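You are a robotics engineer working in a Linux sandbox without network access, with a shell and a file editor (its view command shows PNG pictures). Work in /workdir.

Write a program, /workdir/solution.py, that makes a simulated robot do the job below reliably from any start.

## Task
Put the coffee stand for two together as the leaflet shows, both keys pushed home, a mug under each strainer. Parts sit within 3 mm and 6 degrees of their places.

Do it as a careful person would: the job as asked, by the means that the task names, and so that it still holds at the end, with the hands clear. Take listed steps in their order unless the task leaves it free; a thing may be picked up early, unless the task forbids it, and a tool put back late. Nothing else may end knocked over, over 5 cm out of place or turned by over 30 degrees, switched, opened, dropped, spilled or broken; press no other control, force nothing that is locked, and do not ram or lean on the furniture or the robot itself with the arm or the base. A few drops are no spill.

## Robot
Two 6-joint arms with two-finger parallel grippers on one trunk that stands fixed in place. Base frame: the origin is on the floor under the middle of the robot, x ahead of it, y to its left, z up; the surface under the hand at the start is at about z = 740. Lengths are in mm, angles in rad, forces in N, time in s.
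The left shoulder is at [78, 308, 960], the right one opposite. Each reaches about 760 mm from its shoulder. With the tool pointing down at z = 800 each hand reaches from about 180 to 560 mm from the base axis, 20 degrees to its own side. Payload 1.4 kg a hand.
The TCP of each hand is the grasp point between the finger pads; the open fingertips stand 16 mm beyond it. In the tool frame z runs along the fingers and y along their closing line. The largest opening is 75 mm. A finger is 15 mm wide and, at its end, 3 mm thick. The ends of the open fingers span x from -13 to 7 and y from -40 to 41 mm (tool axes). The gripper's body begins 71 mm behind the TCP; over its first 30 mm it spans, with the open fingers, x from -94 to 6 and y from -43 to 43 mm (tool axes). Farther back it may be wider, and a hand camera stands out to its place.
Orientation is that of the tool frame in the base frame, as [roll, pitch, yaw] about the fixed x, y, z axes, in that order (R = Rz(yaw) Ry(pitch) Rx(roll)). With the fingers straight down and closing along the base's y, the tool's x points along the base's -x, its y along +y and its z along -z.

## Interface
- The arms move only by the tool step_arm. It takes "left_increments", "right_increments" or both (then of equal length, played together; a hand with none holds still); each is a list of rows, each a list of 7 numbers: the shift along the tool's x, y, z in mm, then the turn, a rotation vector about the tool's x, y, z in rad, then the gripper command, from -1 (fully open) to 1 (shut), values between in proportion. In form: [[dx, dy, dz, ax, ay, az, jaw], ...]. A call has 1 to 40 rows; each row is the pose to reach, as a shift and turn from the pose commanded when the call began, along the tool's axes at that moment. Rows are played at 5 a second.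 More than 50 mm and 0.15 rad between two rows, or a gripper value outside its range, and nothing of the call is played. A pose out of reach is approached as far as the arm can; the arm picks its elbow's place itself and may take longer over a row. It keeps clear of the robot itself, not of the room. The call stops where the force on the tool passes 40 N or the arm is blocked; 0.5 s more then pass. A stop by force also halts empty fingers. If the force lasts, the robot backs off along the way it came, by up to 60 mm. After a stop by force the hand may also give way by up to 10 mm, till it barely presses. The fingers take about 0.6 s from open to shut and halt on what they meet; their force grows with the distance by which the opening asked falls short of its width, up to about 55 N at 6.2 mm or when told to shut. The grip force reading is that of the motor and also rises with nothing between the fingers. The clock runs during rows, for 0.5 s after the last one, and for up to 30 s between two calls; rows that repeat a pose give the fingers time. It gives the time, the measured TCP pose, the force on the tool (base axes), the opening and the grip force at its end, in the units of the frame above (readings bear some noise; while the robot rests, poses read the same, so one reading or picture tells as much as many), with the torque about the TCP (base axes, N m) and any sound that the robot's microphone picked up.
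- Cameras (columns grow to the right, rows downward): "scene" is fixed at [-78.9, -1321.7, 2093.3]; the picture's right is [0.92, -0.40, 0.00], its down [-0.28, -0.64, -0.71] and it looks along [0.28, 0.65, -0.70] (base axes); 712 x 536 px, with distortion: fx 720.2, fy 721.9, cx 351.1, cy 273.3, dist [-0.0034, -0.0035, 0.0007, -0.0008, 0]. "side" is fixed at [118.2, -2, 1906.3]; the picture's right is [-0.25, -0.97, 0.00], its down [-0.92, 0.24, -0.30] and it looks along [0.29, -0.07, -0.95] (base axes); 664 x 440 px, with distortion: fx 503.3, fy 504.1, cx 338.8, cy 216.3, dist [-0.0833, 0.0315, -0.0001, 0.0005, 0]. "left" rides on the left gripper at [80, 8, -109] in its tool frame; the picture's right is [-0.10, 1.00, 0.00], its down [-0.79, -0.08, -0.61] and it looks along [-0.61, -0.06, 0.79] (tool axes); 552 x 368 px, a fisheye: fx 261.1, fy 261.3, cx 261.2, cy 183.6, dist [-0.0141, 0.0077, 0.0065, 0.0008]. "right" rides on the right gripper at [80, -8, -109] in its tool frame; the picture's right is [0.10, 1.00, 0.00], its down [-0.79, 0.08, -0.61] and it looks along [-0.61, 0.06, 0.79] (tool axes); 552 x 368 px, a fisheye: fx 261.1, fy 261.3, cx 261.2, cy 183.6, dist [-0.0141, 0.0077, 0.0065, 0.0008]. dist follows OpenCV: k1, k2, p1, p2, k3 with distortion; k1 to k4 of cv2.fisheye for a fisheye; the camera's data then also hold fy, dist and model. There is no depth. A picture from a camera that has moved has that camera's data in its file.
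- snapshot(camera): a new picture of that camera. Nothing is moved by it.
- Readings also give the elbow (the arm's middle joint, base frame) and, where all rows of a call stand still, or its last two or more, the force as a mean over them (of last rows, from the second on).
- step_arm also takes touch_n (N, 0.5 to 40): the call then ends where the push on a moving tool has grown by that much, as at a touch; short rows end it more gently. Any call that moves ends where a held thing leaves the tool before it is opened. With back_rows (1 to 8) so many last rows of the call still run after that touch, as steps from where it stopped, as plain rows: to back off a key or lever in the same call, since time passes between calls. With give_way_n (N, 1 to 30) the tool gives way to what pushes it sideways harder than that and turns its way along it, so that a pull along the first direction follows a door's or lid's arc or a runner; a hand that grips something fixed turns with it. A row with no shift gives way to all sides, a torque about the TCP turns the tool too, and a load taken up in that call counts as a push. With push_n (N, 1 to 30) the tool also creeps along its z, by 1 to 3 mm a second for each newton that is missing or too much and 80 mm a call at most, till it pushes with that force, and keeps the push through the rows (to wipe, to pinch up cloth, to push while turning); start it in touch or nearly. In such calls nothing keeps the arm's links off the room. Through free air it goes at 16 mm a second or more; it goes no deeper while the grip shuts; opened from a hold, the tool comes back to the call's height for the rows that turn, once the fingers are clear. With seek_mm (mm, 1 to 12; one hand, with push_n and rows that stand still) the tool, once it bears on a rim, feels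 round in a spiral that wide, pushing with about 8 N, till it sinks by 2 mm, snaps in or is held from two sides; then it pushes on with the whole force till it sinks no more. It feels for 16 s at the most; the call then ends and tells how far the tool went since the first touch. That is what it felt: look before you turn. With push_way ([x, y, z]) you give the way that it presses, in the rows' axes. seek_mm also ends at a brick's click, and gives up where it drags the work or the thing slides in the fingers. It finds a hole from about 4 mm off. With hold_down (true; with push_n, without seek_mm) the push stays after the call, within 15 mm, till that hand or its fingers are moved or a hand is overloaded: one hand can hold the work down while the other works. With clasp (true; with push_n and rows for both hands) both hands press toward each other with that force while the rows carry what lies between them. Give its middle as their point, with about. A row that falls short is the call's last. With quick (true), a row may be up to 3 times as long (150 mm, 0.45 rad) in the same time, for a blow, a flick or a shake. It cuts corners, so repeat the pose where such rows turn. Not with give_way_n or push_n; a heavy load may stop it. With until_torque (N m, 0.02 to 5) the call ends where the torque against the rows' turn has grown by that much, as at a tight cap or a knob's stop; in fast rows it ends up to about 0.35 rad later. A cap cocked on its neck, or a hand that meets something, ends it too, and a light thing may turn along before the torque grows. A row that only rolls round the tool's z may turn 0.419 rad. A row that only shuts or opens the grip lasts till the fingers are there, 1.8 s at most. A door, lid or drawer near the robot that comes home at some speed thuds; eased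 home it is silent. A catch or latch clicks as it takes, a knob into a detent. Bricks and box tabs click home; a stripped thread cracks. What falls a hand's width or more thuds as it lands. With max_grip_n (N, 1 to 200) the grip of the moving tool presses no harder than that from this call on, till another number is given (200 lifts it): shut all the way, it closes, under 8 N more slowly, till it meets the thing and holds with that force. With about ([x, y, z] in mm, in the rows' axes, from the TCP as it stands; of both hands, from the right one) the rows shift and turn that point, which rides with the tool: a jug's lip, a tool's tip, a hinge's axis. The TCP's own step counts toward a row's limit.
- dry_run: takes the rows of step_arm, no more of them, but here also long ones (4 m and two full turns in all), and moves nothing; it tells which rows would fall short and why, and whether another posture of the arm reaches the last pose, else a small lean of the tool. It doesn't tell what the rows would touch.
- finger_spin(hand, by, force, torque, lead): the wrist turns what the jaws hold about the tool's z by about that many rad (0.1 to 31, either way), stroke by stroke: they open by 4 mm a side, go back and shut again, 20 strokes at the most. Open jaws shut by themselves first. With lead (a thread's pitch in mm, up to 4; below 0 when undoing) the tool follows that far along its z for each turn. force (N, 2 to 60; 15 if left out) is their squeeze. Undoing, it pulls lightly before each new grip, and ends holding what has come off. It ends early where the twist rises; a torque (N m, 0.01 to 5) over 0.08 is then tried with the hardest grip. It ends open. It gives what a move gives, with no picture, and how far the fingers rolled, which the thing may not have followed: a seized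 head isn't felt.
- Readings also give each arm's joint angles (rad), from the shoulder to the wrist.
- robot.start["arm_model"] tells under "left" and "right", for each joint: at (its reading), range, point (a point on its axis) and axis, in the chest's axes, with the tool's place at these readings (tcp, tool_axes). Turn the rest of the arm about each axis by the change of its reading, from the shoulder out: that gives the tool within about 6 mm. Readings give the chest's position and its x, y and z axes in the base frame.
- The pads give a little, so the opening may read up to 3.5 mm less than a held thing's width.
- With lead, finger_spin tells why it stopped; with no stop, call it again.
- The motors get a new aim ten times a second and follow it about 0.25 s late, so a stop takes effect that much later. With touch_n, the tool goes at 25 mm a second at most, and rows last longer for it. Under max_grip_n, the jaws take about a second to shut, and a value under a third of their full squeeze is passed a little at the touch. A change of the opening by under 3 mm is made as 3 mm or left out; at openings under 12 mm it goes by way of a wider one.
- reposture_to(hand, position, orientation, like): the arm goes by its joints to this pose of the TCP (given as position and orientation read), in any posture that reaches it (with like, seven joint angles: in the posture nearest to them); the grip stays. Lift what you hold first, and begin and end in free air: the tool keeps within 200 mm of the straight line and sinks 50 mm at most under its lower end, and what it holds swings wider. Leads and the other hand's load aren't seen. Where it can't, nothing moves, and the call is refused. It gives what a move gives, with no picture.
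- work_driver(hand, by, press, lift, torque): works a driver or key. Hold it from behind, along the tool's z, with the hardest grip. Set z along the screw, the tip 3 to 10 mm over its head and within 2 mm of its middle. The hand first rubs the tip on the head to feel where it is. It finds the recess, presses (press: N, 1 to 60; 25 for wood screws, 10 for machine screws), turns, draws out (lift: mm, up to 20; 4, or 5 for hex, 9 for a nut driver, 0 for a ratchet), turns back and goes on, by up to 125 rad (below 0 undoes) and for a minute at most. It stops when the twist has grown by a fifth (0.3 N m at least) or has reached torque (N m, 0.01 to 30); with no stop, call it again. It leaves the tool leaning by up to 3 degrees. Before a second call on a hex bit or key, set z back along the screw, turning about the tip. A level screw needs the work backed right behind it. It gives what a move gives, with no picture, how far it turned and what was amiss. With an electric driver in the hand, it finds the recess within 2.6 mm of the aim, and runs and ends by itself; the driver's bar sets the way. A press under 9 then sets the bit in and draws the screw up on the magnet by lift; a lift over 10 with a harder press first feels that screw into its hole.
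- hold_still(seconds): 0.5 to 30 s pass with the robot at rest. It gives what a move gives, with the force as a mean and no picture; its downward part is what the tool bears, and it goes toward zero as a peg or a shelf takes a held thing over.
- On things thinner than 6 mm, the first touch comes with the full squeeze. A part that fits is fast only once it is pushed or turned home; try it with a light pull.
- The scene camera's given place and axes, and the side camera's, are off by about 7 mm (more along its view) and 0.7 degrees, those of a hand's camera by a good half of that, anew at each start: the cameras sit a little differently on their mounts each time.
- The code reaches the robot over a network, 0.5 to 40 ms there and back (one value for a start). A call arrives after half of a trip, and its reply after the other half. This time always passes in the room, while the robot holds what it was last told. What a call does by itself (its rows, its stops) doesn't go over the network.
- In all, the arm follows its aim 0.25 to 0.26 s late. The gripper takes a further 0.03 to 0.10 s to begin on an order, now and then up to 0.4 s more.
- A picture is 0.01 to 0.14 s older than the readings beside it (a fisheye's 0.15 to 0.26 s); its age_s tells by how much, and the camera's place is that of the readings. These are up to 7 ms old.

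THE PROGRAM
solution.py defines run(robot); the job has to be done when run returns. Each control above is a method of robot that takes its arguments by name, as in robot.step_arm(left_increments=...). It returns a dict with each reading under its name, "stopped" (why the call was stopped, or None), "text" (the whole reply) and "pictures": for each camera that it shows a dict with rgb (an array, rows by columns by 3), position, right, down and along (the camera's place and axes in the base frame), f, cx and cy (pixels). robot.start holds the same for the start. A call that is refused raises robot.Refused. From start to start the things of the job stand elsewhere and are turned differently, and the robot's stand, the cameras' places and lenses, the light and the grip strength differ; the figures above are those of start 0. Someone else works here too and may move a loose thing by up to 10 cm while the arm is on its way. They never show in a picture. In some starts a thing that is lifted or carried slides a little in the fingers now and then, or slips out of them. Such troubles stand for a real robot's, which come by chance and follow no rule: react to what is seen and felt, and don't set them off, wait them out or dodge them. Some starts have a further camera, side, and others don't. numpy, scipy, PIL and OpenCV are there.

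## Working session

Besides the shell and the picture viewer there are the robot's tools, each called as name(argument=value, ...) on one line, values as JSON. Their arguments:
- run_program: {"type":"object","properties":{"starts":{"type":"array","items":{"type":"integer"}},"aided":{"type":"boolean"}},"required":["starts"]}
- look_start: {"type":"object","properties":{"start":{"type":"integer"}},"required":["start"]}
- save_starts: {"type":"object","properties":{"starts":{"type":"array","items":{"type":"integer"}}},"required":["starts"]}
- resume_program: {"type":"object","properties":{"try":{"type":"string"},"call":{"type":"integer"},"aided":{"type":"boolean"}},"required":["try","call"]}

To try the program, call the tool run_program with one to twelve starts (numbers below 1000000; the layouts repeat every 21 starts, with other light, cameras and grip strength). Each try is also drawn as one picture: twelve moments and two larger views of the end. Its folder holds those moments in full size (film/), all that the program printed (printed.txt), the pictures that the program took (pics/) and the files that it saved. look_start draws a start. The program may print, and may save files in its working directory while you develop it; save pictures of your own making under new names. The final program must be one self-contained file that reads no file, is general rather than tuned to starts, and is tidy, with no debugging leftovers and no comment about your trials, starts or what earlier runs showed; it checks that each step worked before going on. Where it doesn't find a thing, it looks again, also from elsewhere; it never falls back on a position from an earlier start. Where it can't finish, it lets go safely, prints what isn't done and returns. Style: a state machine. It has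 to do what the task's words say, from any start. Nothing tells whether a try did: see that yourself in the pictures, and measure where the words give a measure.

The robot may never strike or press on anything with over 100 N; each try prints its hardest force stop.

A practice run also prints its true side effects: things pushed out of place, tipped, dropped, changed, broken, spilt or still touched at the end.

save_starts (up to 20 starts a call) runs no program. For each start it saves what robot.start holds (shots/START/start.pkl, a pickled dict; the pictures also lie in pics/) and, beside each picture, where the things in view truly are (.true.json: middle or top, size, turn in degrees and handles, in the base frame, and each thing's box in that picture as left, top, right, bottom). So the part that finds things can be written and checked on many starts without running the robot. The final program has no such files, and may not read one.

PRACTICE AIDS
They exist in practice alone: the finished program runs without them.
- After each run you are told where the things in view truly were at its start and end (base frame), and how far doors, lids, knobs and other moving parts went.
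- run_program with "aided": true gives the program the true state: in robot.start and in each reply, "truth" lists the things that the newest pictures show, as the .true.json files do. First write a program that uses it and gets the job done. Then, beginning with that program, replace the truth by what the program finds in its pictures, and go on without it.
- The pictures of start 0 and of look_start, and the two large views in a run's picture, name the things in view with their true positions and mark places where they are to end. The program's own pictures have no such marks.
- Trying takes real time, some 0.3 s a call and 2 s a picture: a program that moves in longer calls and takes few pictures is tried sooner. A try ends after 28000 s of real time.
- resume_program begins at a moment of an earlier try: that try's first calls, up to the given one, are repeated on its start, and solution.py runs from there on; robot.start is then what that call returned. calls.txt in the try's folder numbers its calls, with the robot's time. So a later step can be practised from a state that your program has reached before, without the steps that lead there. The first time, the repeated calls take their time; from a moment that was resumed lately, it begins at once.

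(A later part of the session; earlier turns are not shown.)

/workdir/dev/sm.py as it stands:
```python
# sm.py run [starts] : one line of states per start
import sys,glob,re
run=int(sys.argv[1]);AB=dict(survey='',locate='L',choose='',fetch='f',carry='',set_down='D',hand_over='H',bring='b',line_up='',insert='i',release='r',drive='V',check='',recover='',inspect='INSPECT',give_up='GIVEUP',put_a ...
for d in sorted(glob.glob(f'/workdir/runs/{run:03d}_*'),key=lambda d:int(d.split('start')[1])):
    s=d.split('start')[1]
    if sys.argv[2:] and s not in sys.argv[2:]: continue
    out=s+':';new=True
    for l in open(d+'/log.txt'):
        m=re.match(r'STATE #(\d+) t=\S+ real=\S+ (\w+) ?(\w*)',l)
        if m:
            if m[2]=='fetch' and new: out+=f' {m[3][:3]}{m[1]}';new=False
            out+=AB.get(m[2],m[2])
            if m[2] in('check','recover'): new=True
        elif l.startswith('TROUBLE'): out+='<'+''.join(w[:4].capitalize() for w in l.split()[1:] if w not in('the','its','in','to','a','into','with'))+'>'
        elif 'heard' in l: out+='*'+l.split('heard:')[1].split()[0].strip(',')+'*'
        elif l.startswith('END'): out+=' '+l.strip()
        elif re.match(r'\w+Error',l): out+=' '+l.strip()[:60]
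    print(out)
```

run_program(starts=[46,47,48,49,50,51,52,53,54,55,56,57], aided=true)

```text
start 46: the program ran to its end; ended at 1674 s after 1317 calls; force stops 0; side effects: none; picture: runs/023_start46/film.png
truly, at the start (base frame, mm): stand post middle [512.0, -49.0, 749.0], turned 180.0 degrees; wooden key middle [628.0, 71.0, 750.0], turned -145.0 degrees; drip dish middle [447.0, -523.0, 748.0], turned -96.0 degrees; blue enamel mug middle [645.0, -517.0, 771.0], turned -130.0 degrees; strainer cone middle [412.0, -699.0, 812.0], turned 0.0 degrees; stand post middle [441.0, 74.0, 749.0], turned 177.0 degrees; wooden key middle [477.0, 179.0, 750.0], turned 179.0 degrees; drip dish middle [194.0, -470.0, 748.0], turned 10.0 degrees; blue enamel mug middle [276.0, -329.0, 771.0], turned -8.0 degrees; strainer cone middle [508.0, -699.0, 812.0], turned 0.0 degrees; top board middle [597.0, -251.0, 759.0], turned -90.0 degrees; painted crest middle [530.0, 130.0, 776.0], turned 0.0 degrees; stand base middle [445.0, -250.0, 756.0], turned -90.0 degrees
truly, at the end (base frame, mm): stand post middle [445.0, -375.0, 870.0], turned -90.0 degrees; wooden key middle [445.0, -376.0, 972.0], turned 90.0 degrees; drip dish middle [444.0, -306.0, 776.0], turned -64.0 degrees; blue enamel mug middle [435.0, -306.0, 803.0], turned 179.0 degrees; strainer cone middle [420.0, -306.0, 937.0], turned -90.0 degrees; stand post middle [445.0, -125.0, 870.0], turned -90.0 degrees; wooden key middle [445.0, -125.0, 972.0], turned -90.0 degrees; drip dish middle [444.0, -194.0, 776.0], turned 115.0 degrees; blue enamel mug middle [434.0, -193.0, 803.0], turned 179.0 degrees; strainer cone middle [421.0, -193.0, 937.0], turned -90.0 degrees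; top board middle [445.0, -250.0, 955.0], turned -90.0 degrees; painted crest middle [487.0, -251.0, 982.0], turned 90.0 degrees; stand base middle [445.0, -250.0, 756.0], turned -90.0 degrees
Trouble: the key isn't where it was

start 47: the program ran to its end; ended at 1733 s after 1431 calls; force stops 0; side effects: none; picture: runs/023_start47/film.png
truly, at the start (base frame, mm): stand post middle [436.0, 6.0, 749.0], turned -180.0 degrees; wooden key middle [412.0, 218.0, 750.0], turned -22.0 degrees; drip dish middle [261.0, -550.0, 748.0], turned 18.0 degrees; blue enamel mug middle [260.0, -245.0, 771.0], turned -40.0 degrees; strainer cone middle [462.0, -649.0, 812.0], turned 0.0 degrees; stand post middle [491.0, 107.0, 749.0], turned 174.0 degrees; wooden key middle [501.0, 237.0, 750.0], turned -130.0 degrees; drip dish middle [348.0, -407.0, 748.0], turned -64.0 degrees; blue enamel mug middle [686.0, -494.0, 771.0], turned 77.0 degrees; strainer cone middle [558.0, -649.0, 812.0], turned 0.0 degrees; top board middle [665.0, -218.0, 759.0], turned 83.0 degrees; painted crest middle [580.0, 180.0, 776.0], turned 0.0 degrees; stand base middle [495.0, -200.0, 756.0], turned -90.0 degrees
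truly, at the end (base frame, mm): stand post middle [495.0, -325.0, 870.0], turned -90.0 degrees; wooden key middle [495.0, -75.0, 972.0], turned -90.0 degrees; drip dish middle [494.0, -144.0, 776.0], turned -117.0 degrees; blue enamel mug middle [484.0, -256.0, 803.0], turned 179.0 degrees; strainer cone middle [472.0, -144.0, 937.0], turned -90.0 degrees; stand post middle [495.0, -75.0, 870.0], turned -90.0 degrees; wooden key middle [495.0, -326.0, 972.0], turned 90.0 degrees; drip dish middle [495.0, -255.0, 776.0], turned -48.0 degrees; blue enamel mug middle [486.0, -143.0, 803.0], turned 180.0 degrees; strainer cone middle [472.0, -257.0, 937.0], turned -90.0 degrees; top board middle [495.0, -200.0, 955.0], turned -90.0 degrees; painted crest middle [537.0, -200.0, 982.0], turned 90.0 degrees

start 48: the program ran to its end; ended at 1499 s after 1169 calls; force stops 0; side effects: none; picture: runs/023_start48/film.png
truly, at the start (base frame, mm): stand post middle [295.0, 674.0, 749.0], turned -138.0 degrees; wooden key middle [102.0, 855.0, 750.0], turned 10.0 degrees; drip dish middle [303.0, 286.0, 748.0], turned 50.0 degrees; blue enamel mug middle [495.0, 169.0, 771.0], turned 39.0 degrees; strainer cone middle [680.0, 115.0, 812.0], turned 45.0 degrees; stand post middle [184.0, 697.0, 749.0], turned -140.0 degrees; wooden key middle [210.0, 383.0, 750.0], turned 158.0 degrees; drip dish middle [596.0, 325.0, 748.0], turned -85.0 degrees; blue enamel mug middle [722.0, 394.0, 771.0], turned 91.0 degrees; strainer cone middle [747.0, 183.0, 812.0], turned 45.0 degrees; top board middle [495.0, 566.0, 759.0], turned -45.0 degrees; painted crest middle [177.0, 785.0, 776.0], turned 45.0 degrees; stand base middle [385.0, 456.0, 756.0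], turned -45.0 degrees
truly, at the end (base frame, mm): stand post middle [297.0, 544.0, 870.0], turned -45.0 degrees; wooden key middle [297.0, 544.0, 972.0], turned -45.0 degrees; drip dish middle [345.0, 496.0, 776.0], turned 63.0 degrees; blue enamel mug middle [338.0, 486.0, 803.0], turned -132.0 degrees; strainer cone middle [409.0, 399.0, 937.0], turned -47.0 degrees; stand post middle [474.0, 368.0, 870.0], turned -45.0 degrees; wooden key middle [474.0, 367.0, 972.0], turned 135.0 degrees; drip dish middle [425.0, 417.0, 776.0], turned -25.0 degrees; blue enamel mug middle [417.0, 409.0, 803.0], turned -132.0 degrees; strainer cone middle [330.0, 478.0, 937.0], turned -47.0 degrees; top board middle [386.0, 456.0, 955.0], turned -45.0 degrees; painted crest middle [416.0, 485.0, 982.0], turned -47.0 degrees; stand base middle [385.0, 456.0, 756.0], turned -45.0 degrees
Trouble: the fingers don't hold the key

start 49: the program ran to its end; ended at 1587 s after 1294 calls; force stops 0; side effects: none; picture: runs/023_start49/film.png
truly, at the start (base frame, mm): stand post middle [509.0, 314.0, 749.0], turned -174.0 degrees; wooden key middle [427.0, 576.0, 750.0], turned -141.0 degrees; drip dish middle [297.0, 18.0, 748.0], turned -111.0 degrees; blue enamel mug middle [574.0, -170.0, 771.0], turned -88.0 degrees; strainer cone middle [412.0, -349.0, 812.0], turned 0.0 degrees; stand post middle [441.0, 406.0, 749.0], turned 177.0 degrees; wooden key middle [330.0, 279.0, 750.0], turned 91.0 degrees; drip dish middle [292.0, -233.0, 748.0], turned 159.0 degrees; blue enamel mug middle [686.0, -210.0, 771.0], turned -47.0 degrees; strainer cone middle [508.0, -349.0, 812.0], turned 0.0 degrees; top board middle [600.0, 100.0, 759.0],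 turned -90.0 degrees; painted crest middle [530.0, 480.0, 776.0], turned 0.0 degrees; stand base middle [445.0, 100.0, 756.0], turned -90.0 degrees
truly, at the end (base frame, mm): stand post middle [445.0, 225.0, 870.0], turned 91.0 degrees; wooden key middle [445.0, 225.0, 972.0], turned -88.0 degrees; drip dish middle [446.0, 157.0, 776.0], turned -80.0 degrees; blue enamel mug middle [433.0, 44.0, 803.0], turned -180.0 degrees; strainer cone middle [422.0, 44.0, 937.0], turned -90.0 degrees; stand post middle [445.0, -25.0, 870.0], turned -90.0 degrees; wooden key middle [445.0, -26.0, 972.0], turned 90.0 degrees; drip dish middle [445.0, 45.0, 776.0], turned -141.0 degrees; blue enamel mug middle [435.0, 155.0, 803.0], turned 180.0 degrees; strainer cone middle [422.0, 155.0, 937.0], turned -90.0 degrees; top board middle [445.0, 99.0, 955.0], turned -90.0 degrees; painted crest middle [488.0, 99.0, 982.0], turned -90.0 degrees

start 50: the program ran to its end; ended at 342 s after 182 calls; force stops 0; side effects: none; picture: runs/023_start50/film.png
truly, at the start (base frame, mm): stand post middle [447.0, -25.0, 749.0], turned -180.0 degrees; wooden key middle [293.0, 59.0, 750.0], turned -128.0 degrees; drip dish middle [271.0, -410.0, 748.0], turned -4.0 degrees; blue enamel mug middle [275.0, -290.0, 771.0], turned -5.0 degrees; strainer cone middle [412.0, -699.0, 812.0], turned 0.0 degrees; stand post middle [463.0, 50.0, 749.0], turned 177.0 degrees; wooden key middle [332.0, 180.0, 750.0], turned 109.0 degrees; drip dish middle [605.0, -554.0, 748.0], turned 92.0 degrees; blue enamel mug middle [314.0, -556.0, 771.0], turned -49.0 degrees; strainer cone middle [508.0, -699.0, 812.0], turned 0.0 degrees; top board middle [600.0, -250.0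, 759.0], turned -90.0 degrees; painted crest middle [530.0, 130.0, 776.0], turned 0.0 degrees; stand base middle [445.0, -250.0, 756.0], turned -90.0 degrees
truly, at the end (base frame, mm): stand post middle [447.0, -25.0, 749.0], turned -180.0 degrees; wooden key middle [293.0, 59.0, 750.0], turned -128.0 degrees; drip dish middle [271.0, -410.0, 748.0], turned -4.0 degrees; blue enamel mug middle [275.0, -290.0, 771.0], turned -5.0 degrees; strainer cone middle [412.0, -699.0, 812.0], turned 0.0 degrees; stand post middle [463.0, 50.0, 749.0], turned 177.0 degrees; wooden key middle [332.0, 180.0, 750.0], turned 109.0 degrees; drip dish middle [605.0, -554.0, 748.0], turned 92.0 degrees; blue enamel mug middle [314.0, -556.0, 771.0], turned -49.0 degrees; strainer cone middle [508.0, -699.0, 812.0], turned 0.0 degrees; top board middle [600.0, -250.0, 759.0], turned -90.0 degrees; painted crest middle [530.0, 130.0, 776.0], turned 0.0 degrees; stand base middle [445.0, -250.0, 756.0], turned -90.0 degrees
Not found: post
Not done: dish, dish, mug, mug, post, post, board, key, key, crest, strainer, strainer

start 51: the program ran to its end; ended at 1246 s after 947 calls; force stops 0; side effects: none; picture: runs/023_start51/film.png
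truly, at the start (base frame, mm): stand post middle [437.0, 269.0, 749.0], turned 179.0 degrees; wooden key middle [296.0, 336.0, 750.0], turned 120.0 degrees; drip dish middle [296.0, 35.0, 748.0], turned -34.0 degrees; blue enamel mug middle [662.0, -270.0, 771.0], turned 51.0 degrees; strainer cone middle [412.0, -399.0, 812.0], turned 0.0 degrees; stand post middle [469.0, 360.0, 749.0], turned -179.0 degrees; wooden key middle [390.0, 437.0, 750.0], turned 83.0 degrees; drip dish middle [228.0, -172.0, 748.0], turned -104.0 degrees; blue enamel mug middle [544.0, -229.0, 771.0], turned -83.0 degrees; strainer cone middle [508.0, -399.0, 812.0], turned 0.0 degrees; top board middle [616.0, 58.0, 759.0], turned 78.0 degrees; painted crest middle [530.0, 430.0, 776.0], turned 0.0 degrees; stand base middle [445.0, 50.0, 756.0], turned -90.0 degrees
truly, at the end (base frame, mm): stand post middle [445.0, 175.0, 870.0], turned -89.0 degrees; wooden key middle [444.0, -76.0, 972.0], turned 90.0 degrees; drip dish middle [446.0, 105.0, 776.0], turned -5.0 degrees; blue enamel mug middle [382.0, 276.0, 771.0], turned -146.0 degrees; strainer cone middle [412.0, -399.0, 812.0], turned 0.0 degrees; stand post middle [445.0, -75.0, 870.0], turned 90.0 degrees; wooden key middle [445.0, 175.0, 972.0], turned -89.0 degrees; drip dish middle [445.0, -5.0, 776.0], turned 133.0 degrees; blue enamel mug middle [435.0, -7.0, 803.0], turned 180.0 degrees; strainer cone middle [508.0, -399.0, 812.0], turned 0.0 degrees; top board middle [445.0, 50.0, 955.0], turned -90.0 degrees; painted crest middle [530.0, 430.0, 776.0], turned 0.0 degrees
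Trouble: the mug sits badly
Trouble: no way to bring a mug to its place
Trouble: no way to bring a mug to its place
Trouble: no way to bring a mug to its place
Trouble: no way to bring a mug to its place
Not done: mug, crest, strainer, strainer

start 52: the program ran to its end; ended at 1587 s after 1272 calls; force stops 0; side effects: none; picture: runs/023_start52/film.png
truly, at the start (base frame, mm): stand post middle [468.0, 169.0, 749.0], turned -175.0 degrees; wooden key middle [444.0, 372.0, 750.0], turned 65.0 degrees; drip dish middle [613.0, -288.0, 748.0], turned -31.0 degrees; blue enamel mug middle [256.0, -382.0, 771.0], turned -157.0 degrees; strainer cone middle [462.0, -499.0, 812.0], turned 0.0 degrees; stand post middle [574.0, 264.0, 749.0], turned 174.0 degrees; wooden key middle [355.0, 262.0, 750.0], turned 172.0 degrees; drip dish middle [706.0, -454.0, 748.0], turned -64.0 degrees; blue enamel mug middle [430.0, -314.0, 771.0], turned 156.0 degrees; strainer cone middle [558.0, -499.0, 812.0], turned 0.0 degrees; top board middle [650.0, -50.0, 759.0], turned -90.0 degrees; painted crest middle [580.0, 330.0, 776.0], turned 0.0 degrees; stand base middle [495.0, -50.0, 756.0], turned -90.0 degrees
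truly, at the end (base frame, mm): stand post middle [495.0, 75.0, 870.0], turned -89.0 degrees; wooden key middle [495.0, -176.0, 972.0], turned 90.0 degrees; drip dish middle [496.0, -106.0, 776.0], turned -3.0 degrees; blue enamel mug middle [483.0, -106.0, 803.0], turned -179.0 degrees; strainer cone middle [472.0, 7.0, 937.0], turned -89.0 degrees; stand post middle [495.0, -175.0, 870.0], turned 89.0 degrees; wooden key middle [495.0, 75.0, 972.0], turned -89.0 degrees; drip dish middle [496.0, 7.0, 776.0], turned -28.0 degrees; blue enamel mug middle [484.0, 5.0, 803.0], turned -179.0 degrees; strainer cone middle [472.0, -104.0, 937.0], turned -89.0 degrees; top board middle [496.0, -50.0, 955.0], turned -90.0 degrees; painted crest middle [538.0, -50.0, 982.0], turned -88.0 degrees

start 53: the program ran to its end; ended at 1789 s after 1418 calls; force stops 0; side effects: none; picture: runs/023_start53/film.png
truly, at the start (base frame, mm): stand post middle [553.0, -103.0, 749.0], turned 138.0 degrees; wooden key middle [760.0, -332.0, 750.0], turned -50.0 degrees; drip dish middle [343.0, -150.0, 748.0], turned 43.0 degrees; blue enamel mug middle [336.0, -661.0, 771.0], turned 52.0 degrees; strainer cone middle [80.0, -573.0, 812.0], turned -45.0 degrees; stand post middle [652.0, -69.0, 749.0], turned 127.0 degrees; wooden key middle [492.0, 124.0, 750.0], turned -50.0 degrees; drip dish middle [202.0, -174.0, 748.0], turned -32.0 degrees; blue enamel mug middle [202.0, -487.0, 771.0], turned -161.0 degrees; strainer cone middle [148.0, -641.0, 812.0], turned -45.0 degrees; top board middle [512.0, -420.0, 759.0], turned -139.0 degrees; painted crest middle [750.0, -71.0, 776.0], turned -45.0 degrees; stand base middle [421.0, -279.0, 756.0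], turned -135.0 degrees; leaflet middle [664.0, -612.0, 873.0], turned -143.0 degrees
truly, at the end (base frame, mm): stand post middle [510.0, -191.0, 870.0], turned 45.0 degrees; wooden key middle [332.0, -368.0, 972.0], turned 46.0 degrees; drip dish middle [461.0, -241.0, 776.0], turned -107.0 degrees; blue enamel mug middle [454.0, -231.0, 803.0], turned 136.0 degrees; strainer cone middle [443.0, -221.0, 937.0], turned -135.0 degrees; stand post middle [333.0, -368.0, 870.0], turned 45.0 degrees; wooden key middle [510.0, -190.0, 972.0], turned -135.0 degrees; drip dish middle [381.0, -321.0, 776.0], turned -76.0 degrees; blue enamel mug middle [373.0, -312.0, 803.0], turned 135.0 degrees; strainer cone middle [365.0, -301.0, 937.0], turned -135.0 degrees; top board middle [421.0, -279.0, 955.0], turned -135.0 degrees; painted crest middle [451.0, -308.0, 982.0], turned 47.0 degrees; stand base middle [421.0, -279.0, 756.0], turned -135.0 degrees
Trouble: the post has left the fingers
Trouble: the right arm was stopped

start 54: the program ran to its end; ended at 989 s after 472 calls; force stops 0; side effects: none; picture: runs/023_start54/film.png
truly, at the start (base frame, mm): stand post middle [500.0, 224.0, 749.0], turned -179.0 degrees; wooden key middle [279.0, 328.0, 750.0], turned -104.0 degrees; drip dish middle [437.0, -261.0, 748.0], turned -174.0 degrees; blue enamel mug middle [720.0, -273.0, 771.0], turned -55.0 degrees; strainer cone middle [412.0, -449.0, 812.0], turned 0.0 degrees; stand post middle [504.0, 316.0, 749.0], turned 180.0 degrees; wooden key middle [649.0, 254.0, 750.0], turned 96.0 degrees; drip dish middle [289.0, -165.0, 748.0], turned -32.0 degrees; blue enamel mug middle [588.0, -260.0, 771.0], turned 97.0 degrees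; strainer cone middle [508.0, -449.0, 812.0], turned 0.0 degrees; top board middle [600.0, 0.0, 759.0], turned -90.0 degrees; painted crest middle [530.0, 380.0, 776.0], turned 0.0 degrees; stand base middle [445.0, 0.0, 756.0], turned -90.0 degrees
truly, at the end (base frame, mm): stand post middle [500.0, 224.0, 749.0], turned -179.0 degrees; wooden key middle [279.0, 328.0, 750.0], turned -104.0 degrees; drip dish middle [444.0, 57.0, 776.0], turned -131.0 degrees; blue enamel mug middle [706.0, -208.0, 762.0], turned 35.0 degrees; strainer cone middle [412.0, -449.0, 812.0], turned 0.0 degrees; stand post middle [504.0, 316.0, 749.0], turned 180.0 degrees; wooden key middle [649.0, 254.0, 750.0], turned 96.0 degrees; drip dish middle [444.0, -55.0, 776.0], turned 134.0 degrees; blue enamel mug middle [435.0, 58.0, 803.0], turned -178.0 degrees; strainer cone middle [508.0, -449.0, 812.0], turned 0.0 degrees; top board middle [598.0, 0.0, 759.0], turned -92.0 degrees; painted crest middle [530.0, 380.0, 776.0], turned 0.0 degrees
Trouble: the mug has left the fingers
Trouble: the mug isn't where it was
Trouble: the mug isn't where it was
Trouble: the mug isn't where it was
Trouble: the mug isn't where it was
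Trouble: the mug isn't where it was
Trouble: the mug isn't where it was
Trouble: the mug isn't where it was
Not done: mug, post, post, board, key, key, crest, strainer, strainer

start 55: the program ran to its end; ended at 1589 s after 1293 calls; force stops 0; side effects: none; picture: runs/023_start55/film.png
truly, at the start (base frame, mm): stand post middle [520.0, 103.0, 749.0], turned 177.0 degrees; wooden key middle [349.0, 289.0, 750.0], turned -76.0 degrees; drip dish middle [283.0, -405.0, 748.0], turned 64.0 degrees; blue enamel mug middle [313.0, -264.0, 771.0], turned -97.0 degrees; strainer cone middle [412.0, -549.0, 812.0], turned 0.0 degrees; stand post middle [514.0, 203.0, 749.0], turned 169.0 degrees; wooden key middle [513.0, 350.0, 750.0], turned -6.0 degrees; drip dish middle [676.0, -344.0, 748.0], turned 145.0 degrees; blue enamel mug middle [424.0, -327.0, 771.0], turned -159.0 degrees; strainer cone middle [508.0, -549.0, 812.0], turned 0.0 degrees; top board middle [642.0, -103.0, 759.0], turned -90.0 degrees; painted crest middle [530.0, 280.0, 776.0], turned 0.0 degrees
truly, at the end (base frame, mm): stand post middle [445.0, -225.0, 870.0], turned -91.0 degrees; wooden key middle [445.0, 26.0, 972.0], turned -91.0 degrees; drip dish middle [445.0, -157.0, 776.0], turned 91.0 degrees; blue enamel mug middle [434.0, -156.0, 803.0], turned 179.0 degrees; strainer cone middle [421.0, -157.0, 937.0], turned -90.0 degrees; stand post middle [445.0, 25.0, 870.0], turned -90.0 degrees; wooden key middle [445.0, -226.0, 972.0], turned 89.0 degrees; drip dish middle [446.0, -45.0, 776.0], turned -157.0 degrees; blue enamel mug middle [436.0, -44.0, 803.0], turned -180.0 degrees; strainer cone middle [421.0, -43.0, 937.0], turned -90.0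 degrees; top board middle [446.0, -100.0, 955.0], turned -90.0 degrees; painted crest middle [488.0, -101.0, 982.0], turned -91.0 degrees
Trouble: the dish has shifted in the fingers
Trouble: the key isn't where it was

start 56: the program ran to its end; ended at 1616 s after 1326 calls; force stops 0; side effects: none; picture: runs/023_start56/film.png
truly, at the start (base frame, mm): stand post middle [525.0, 208.0, 749.0], turned 179.0 degrees; wooden key middle [659.0, 315.0, 750.0], turned -179.0 degrees; drip dish middle [244.0, -129.0, 748.0], turned -85.0 degrees; blue enamel mug middle [358.0, -283.0, 771.0], turned 87.0 degrees; strainer cone middle [412.0, -449.0, 812.0], turned 0.0 degrees; stand post middle [469.0, 288.0, 749.0], turned 178.0 degrees; wooden key middle [256.0, 301.0, 750.0], turned 24.0 degrees; drip dish middle [556.0, -230.0, 748.0], turned -173.0 degrees; blue enamel mug middle [652.0, -342.0, 771.0], turned -44.0 degrees; strainer cone middle [508.0, -449.0, 812.0], turned 0.0 degrees; top board middle [600.0, 0.0, 759.0], turned -90.0 degrees; painted crest middle [530.0, 380.0, 776.0], turned 0.0 degrees; stand base middle [445.0, 0.0, 756.0], turned -90.0 degrees
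truly, at the end (base frame, mm): stand post middle [445.0, -125.0, 870.0], turned -91.0 degrees; wooden key middle [445.0, -126.0, 972.0], turned 89.0 degrees; drip dish middle [445.0, -55.0, 776.0], turned -38.0 degrees; blue enamel mug middle [435.0, -57.0, 803.0], turned -178.0 degrees; strainer cone middle [423.0, 58.0, 937.0], turned -89.0 degrees; stand post middle [445.0, 125.0, 870.0], turned -90.0 degrees; wooden key middle [446.0, 126.0, 972.0], turned -90.0 degrees; drip dish middle [447.0, 56.0, 776.0], turned -128.0 degrees; blue enamel mug middle [434.0, 55.0, 803.0], turned -180.0 degrees; strainer cone middle [422.0, -56.0, 937.0], turned -90.0 degrees; top board middle [446.0, 0.0, 955.0], turned -90.0 degrees; painted crest middle [488.0, 0.0, 982.0], turned -89.0 degrees
Trouble: the key isn't where it was

start 57: the program ran to its end; ended at 1650 s after 1376 calls; force stops 0; side effects: none; picture: runs/023_start57/film.png
truly, at the start (base frame, mm): stand post middle [580.0, 207.0, 749.0], turned -177.0 degrees; wooden key middle [325.0, 353.0, 750.0], turned 71.0 degrees; drip dish middle [282.0, -399.0, 748.0], turned 3.0 degrees; blue enamel mug middle [451.0, -246.0, 771.0], turned 92.0 degrees; strainer cone middle [462.0, -449.0, 812.0], turned 0.0 degrees; stand post middle [589.0, 299.0, 749.0], turned -175.0 degrees; wooden key middle [211.0, 175.0, 750.0], turned -159.0 degrees; drip dish middle [566.0, -274.0, 748.0], turned 174.0 degrees; blue enamel mug middle [332.0, -219.0, 771.0], turned -46.0 degrees; strainer cone middle [558.0, -449.0, 812.0], turned 0.0 degrees; top board middle [650.0, 0.0, 759.0], turned -90.0 degrees; painted crest middle [580.0, 380.0, 776.0], turned 0.0 degrees; stand base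 middle [495.0, 0.0, 756.0], turned -90.0 degrees
truly, at the end (base frame, mm): stand post middle [495.0, -125.0, 870.0], turned 90.0 degrees; wooden key middle [495.0, -125.0, 972.0], turned 90.0 degrees; drip dish middle [494.0, -56.0, 776.0], turned -179.0 degrees; blue enamel mug middle [485.0, 57.0, 803.0], turned -179.0 degrees; strainer cone middle [472.0, -56.0, 937.0], turned -89.0 degrees; stand post middle [495.0, 125.0, 870.0], turned -89.0 degrees; wooden key middle [495.0, 125.0, 972.0], turned -89.0 degrees; drip dish middle [494.0, 55.0, 776.0], turned -146.0 degrees; blue enamel mug middle [483.0, -55.0, 803.0], turned 179.0 degrees; strainer cone middle [471.0, 56.0, 937.0], turned -90.0 degrees; top board middle [496.0, -1.0, 955.0], turned -90.0 degrees; painted crest middle [538.0, 0.0, 982.0], turned -88.0 degrees
```

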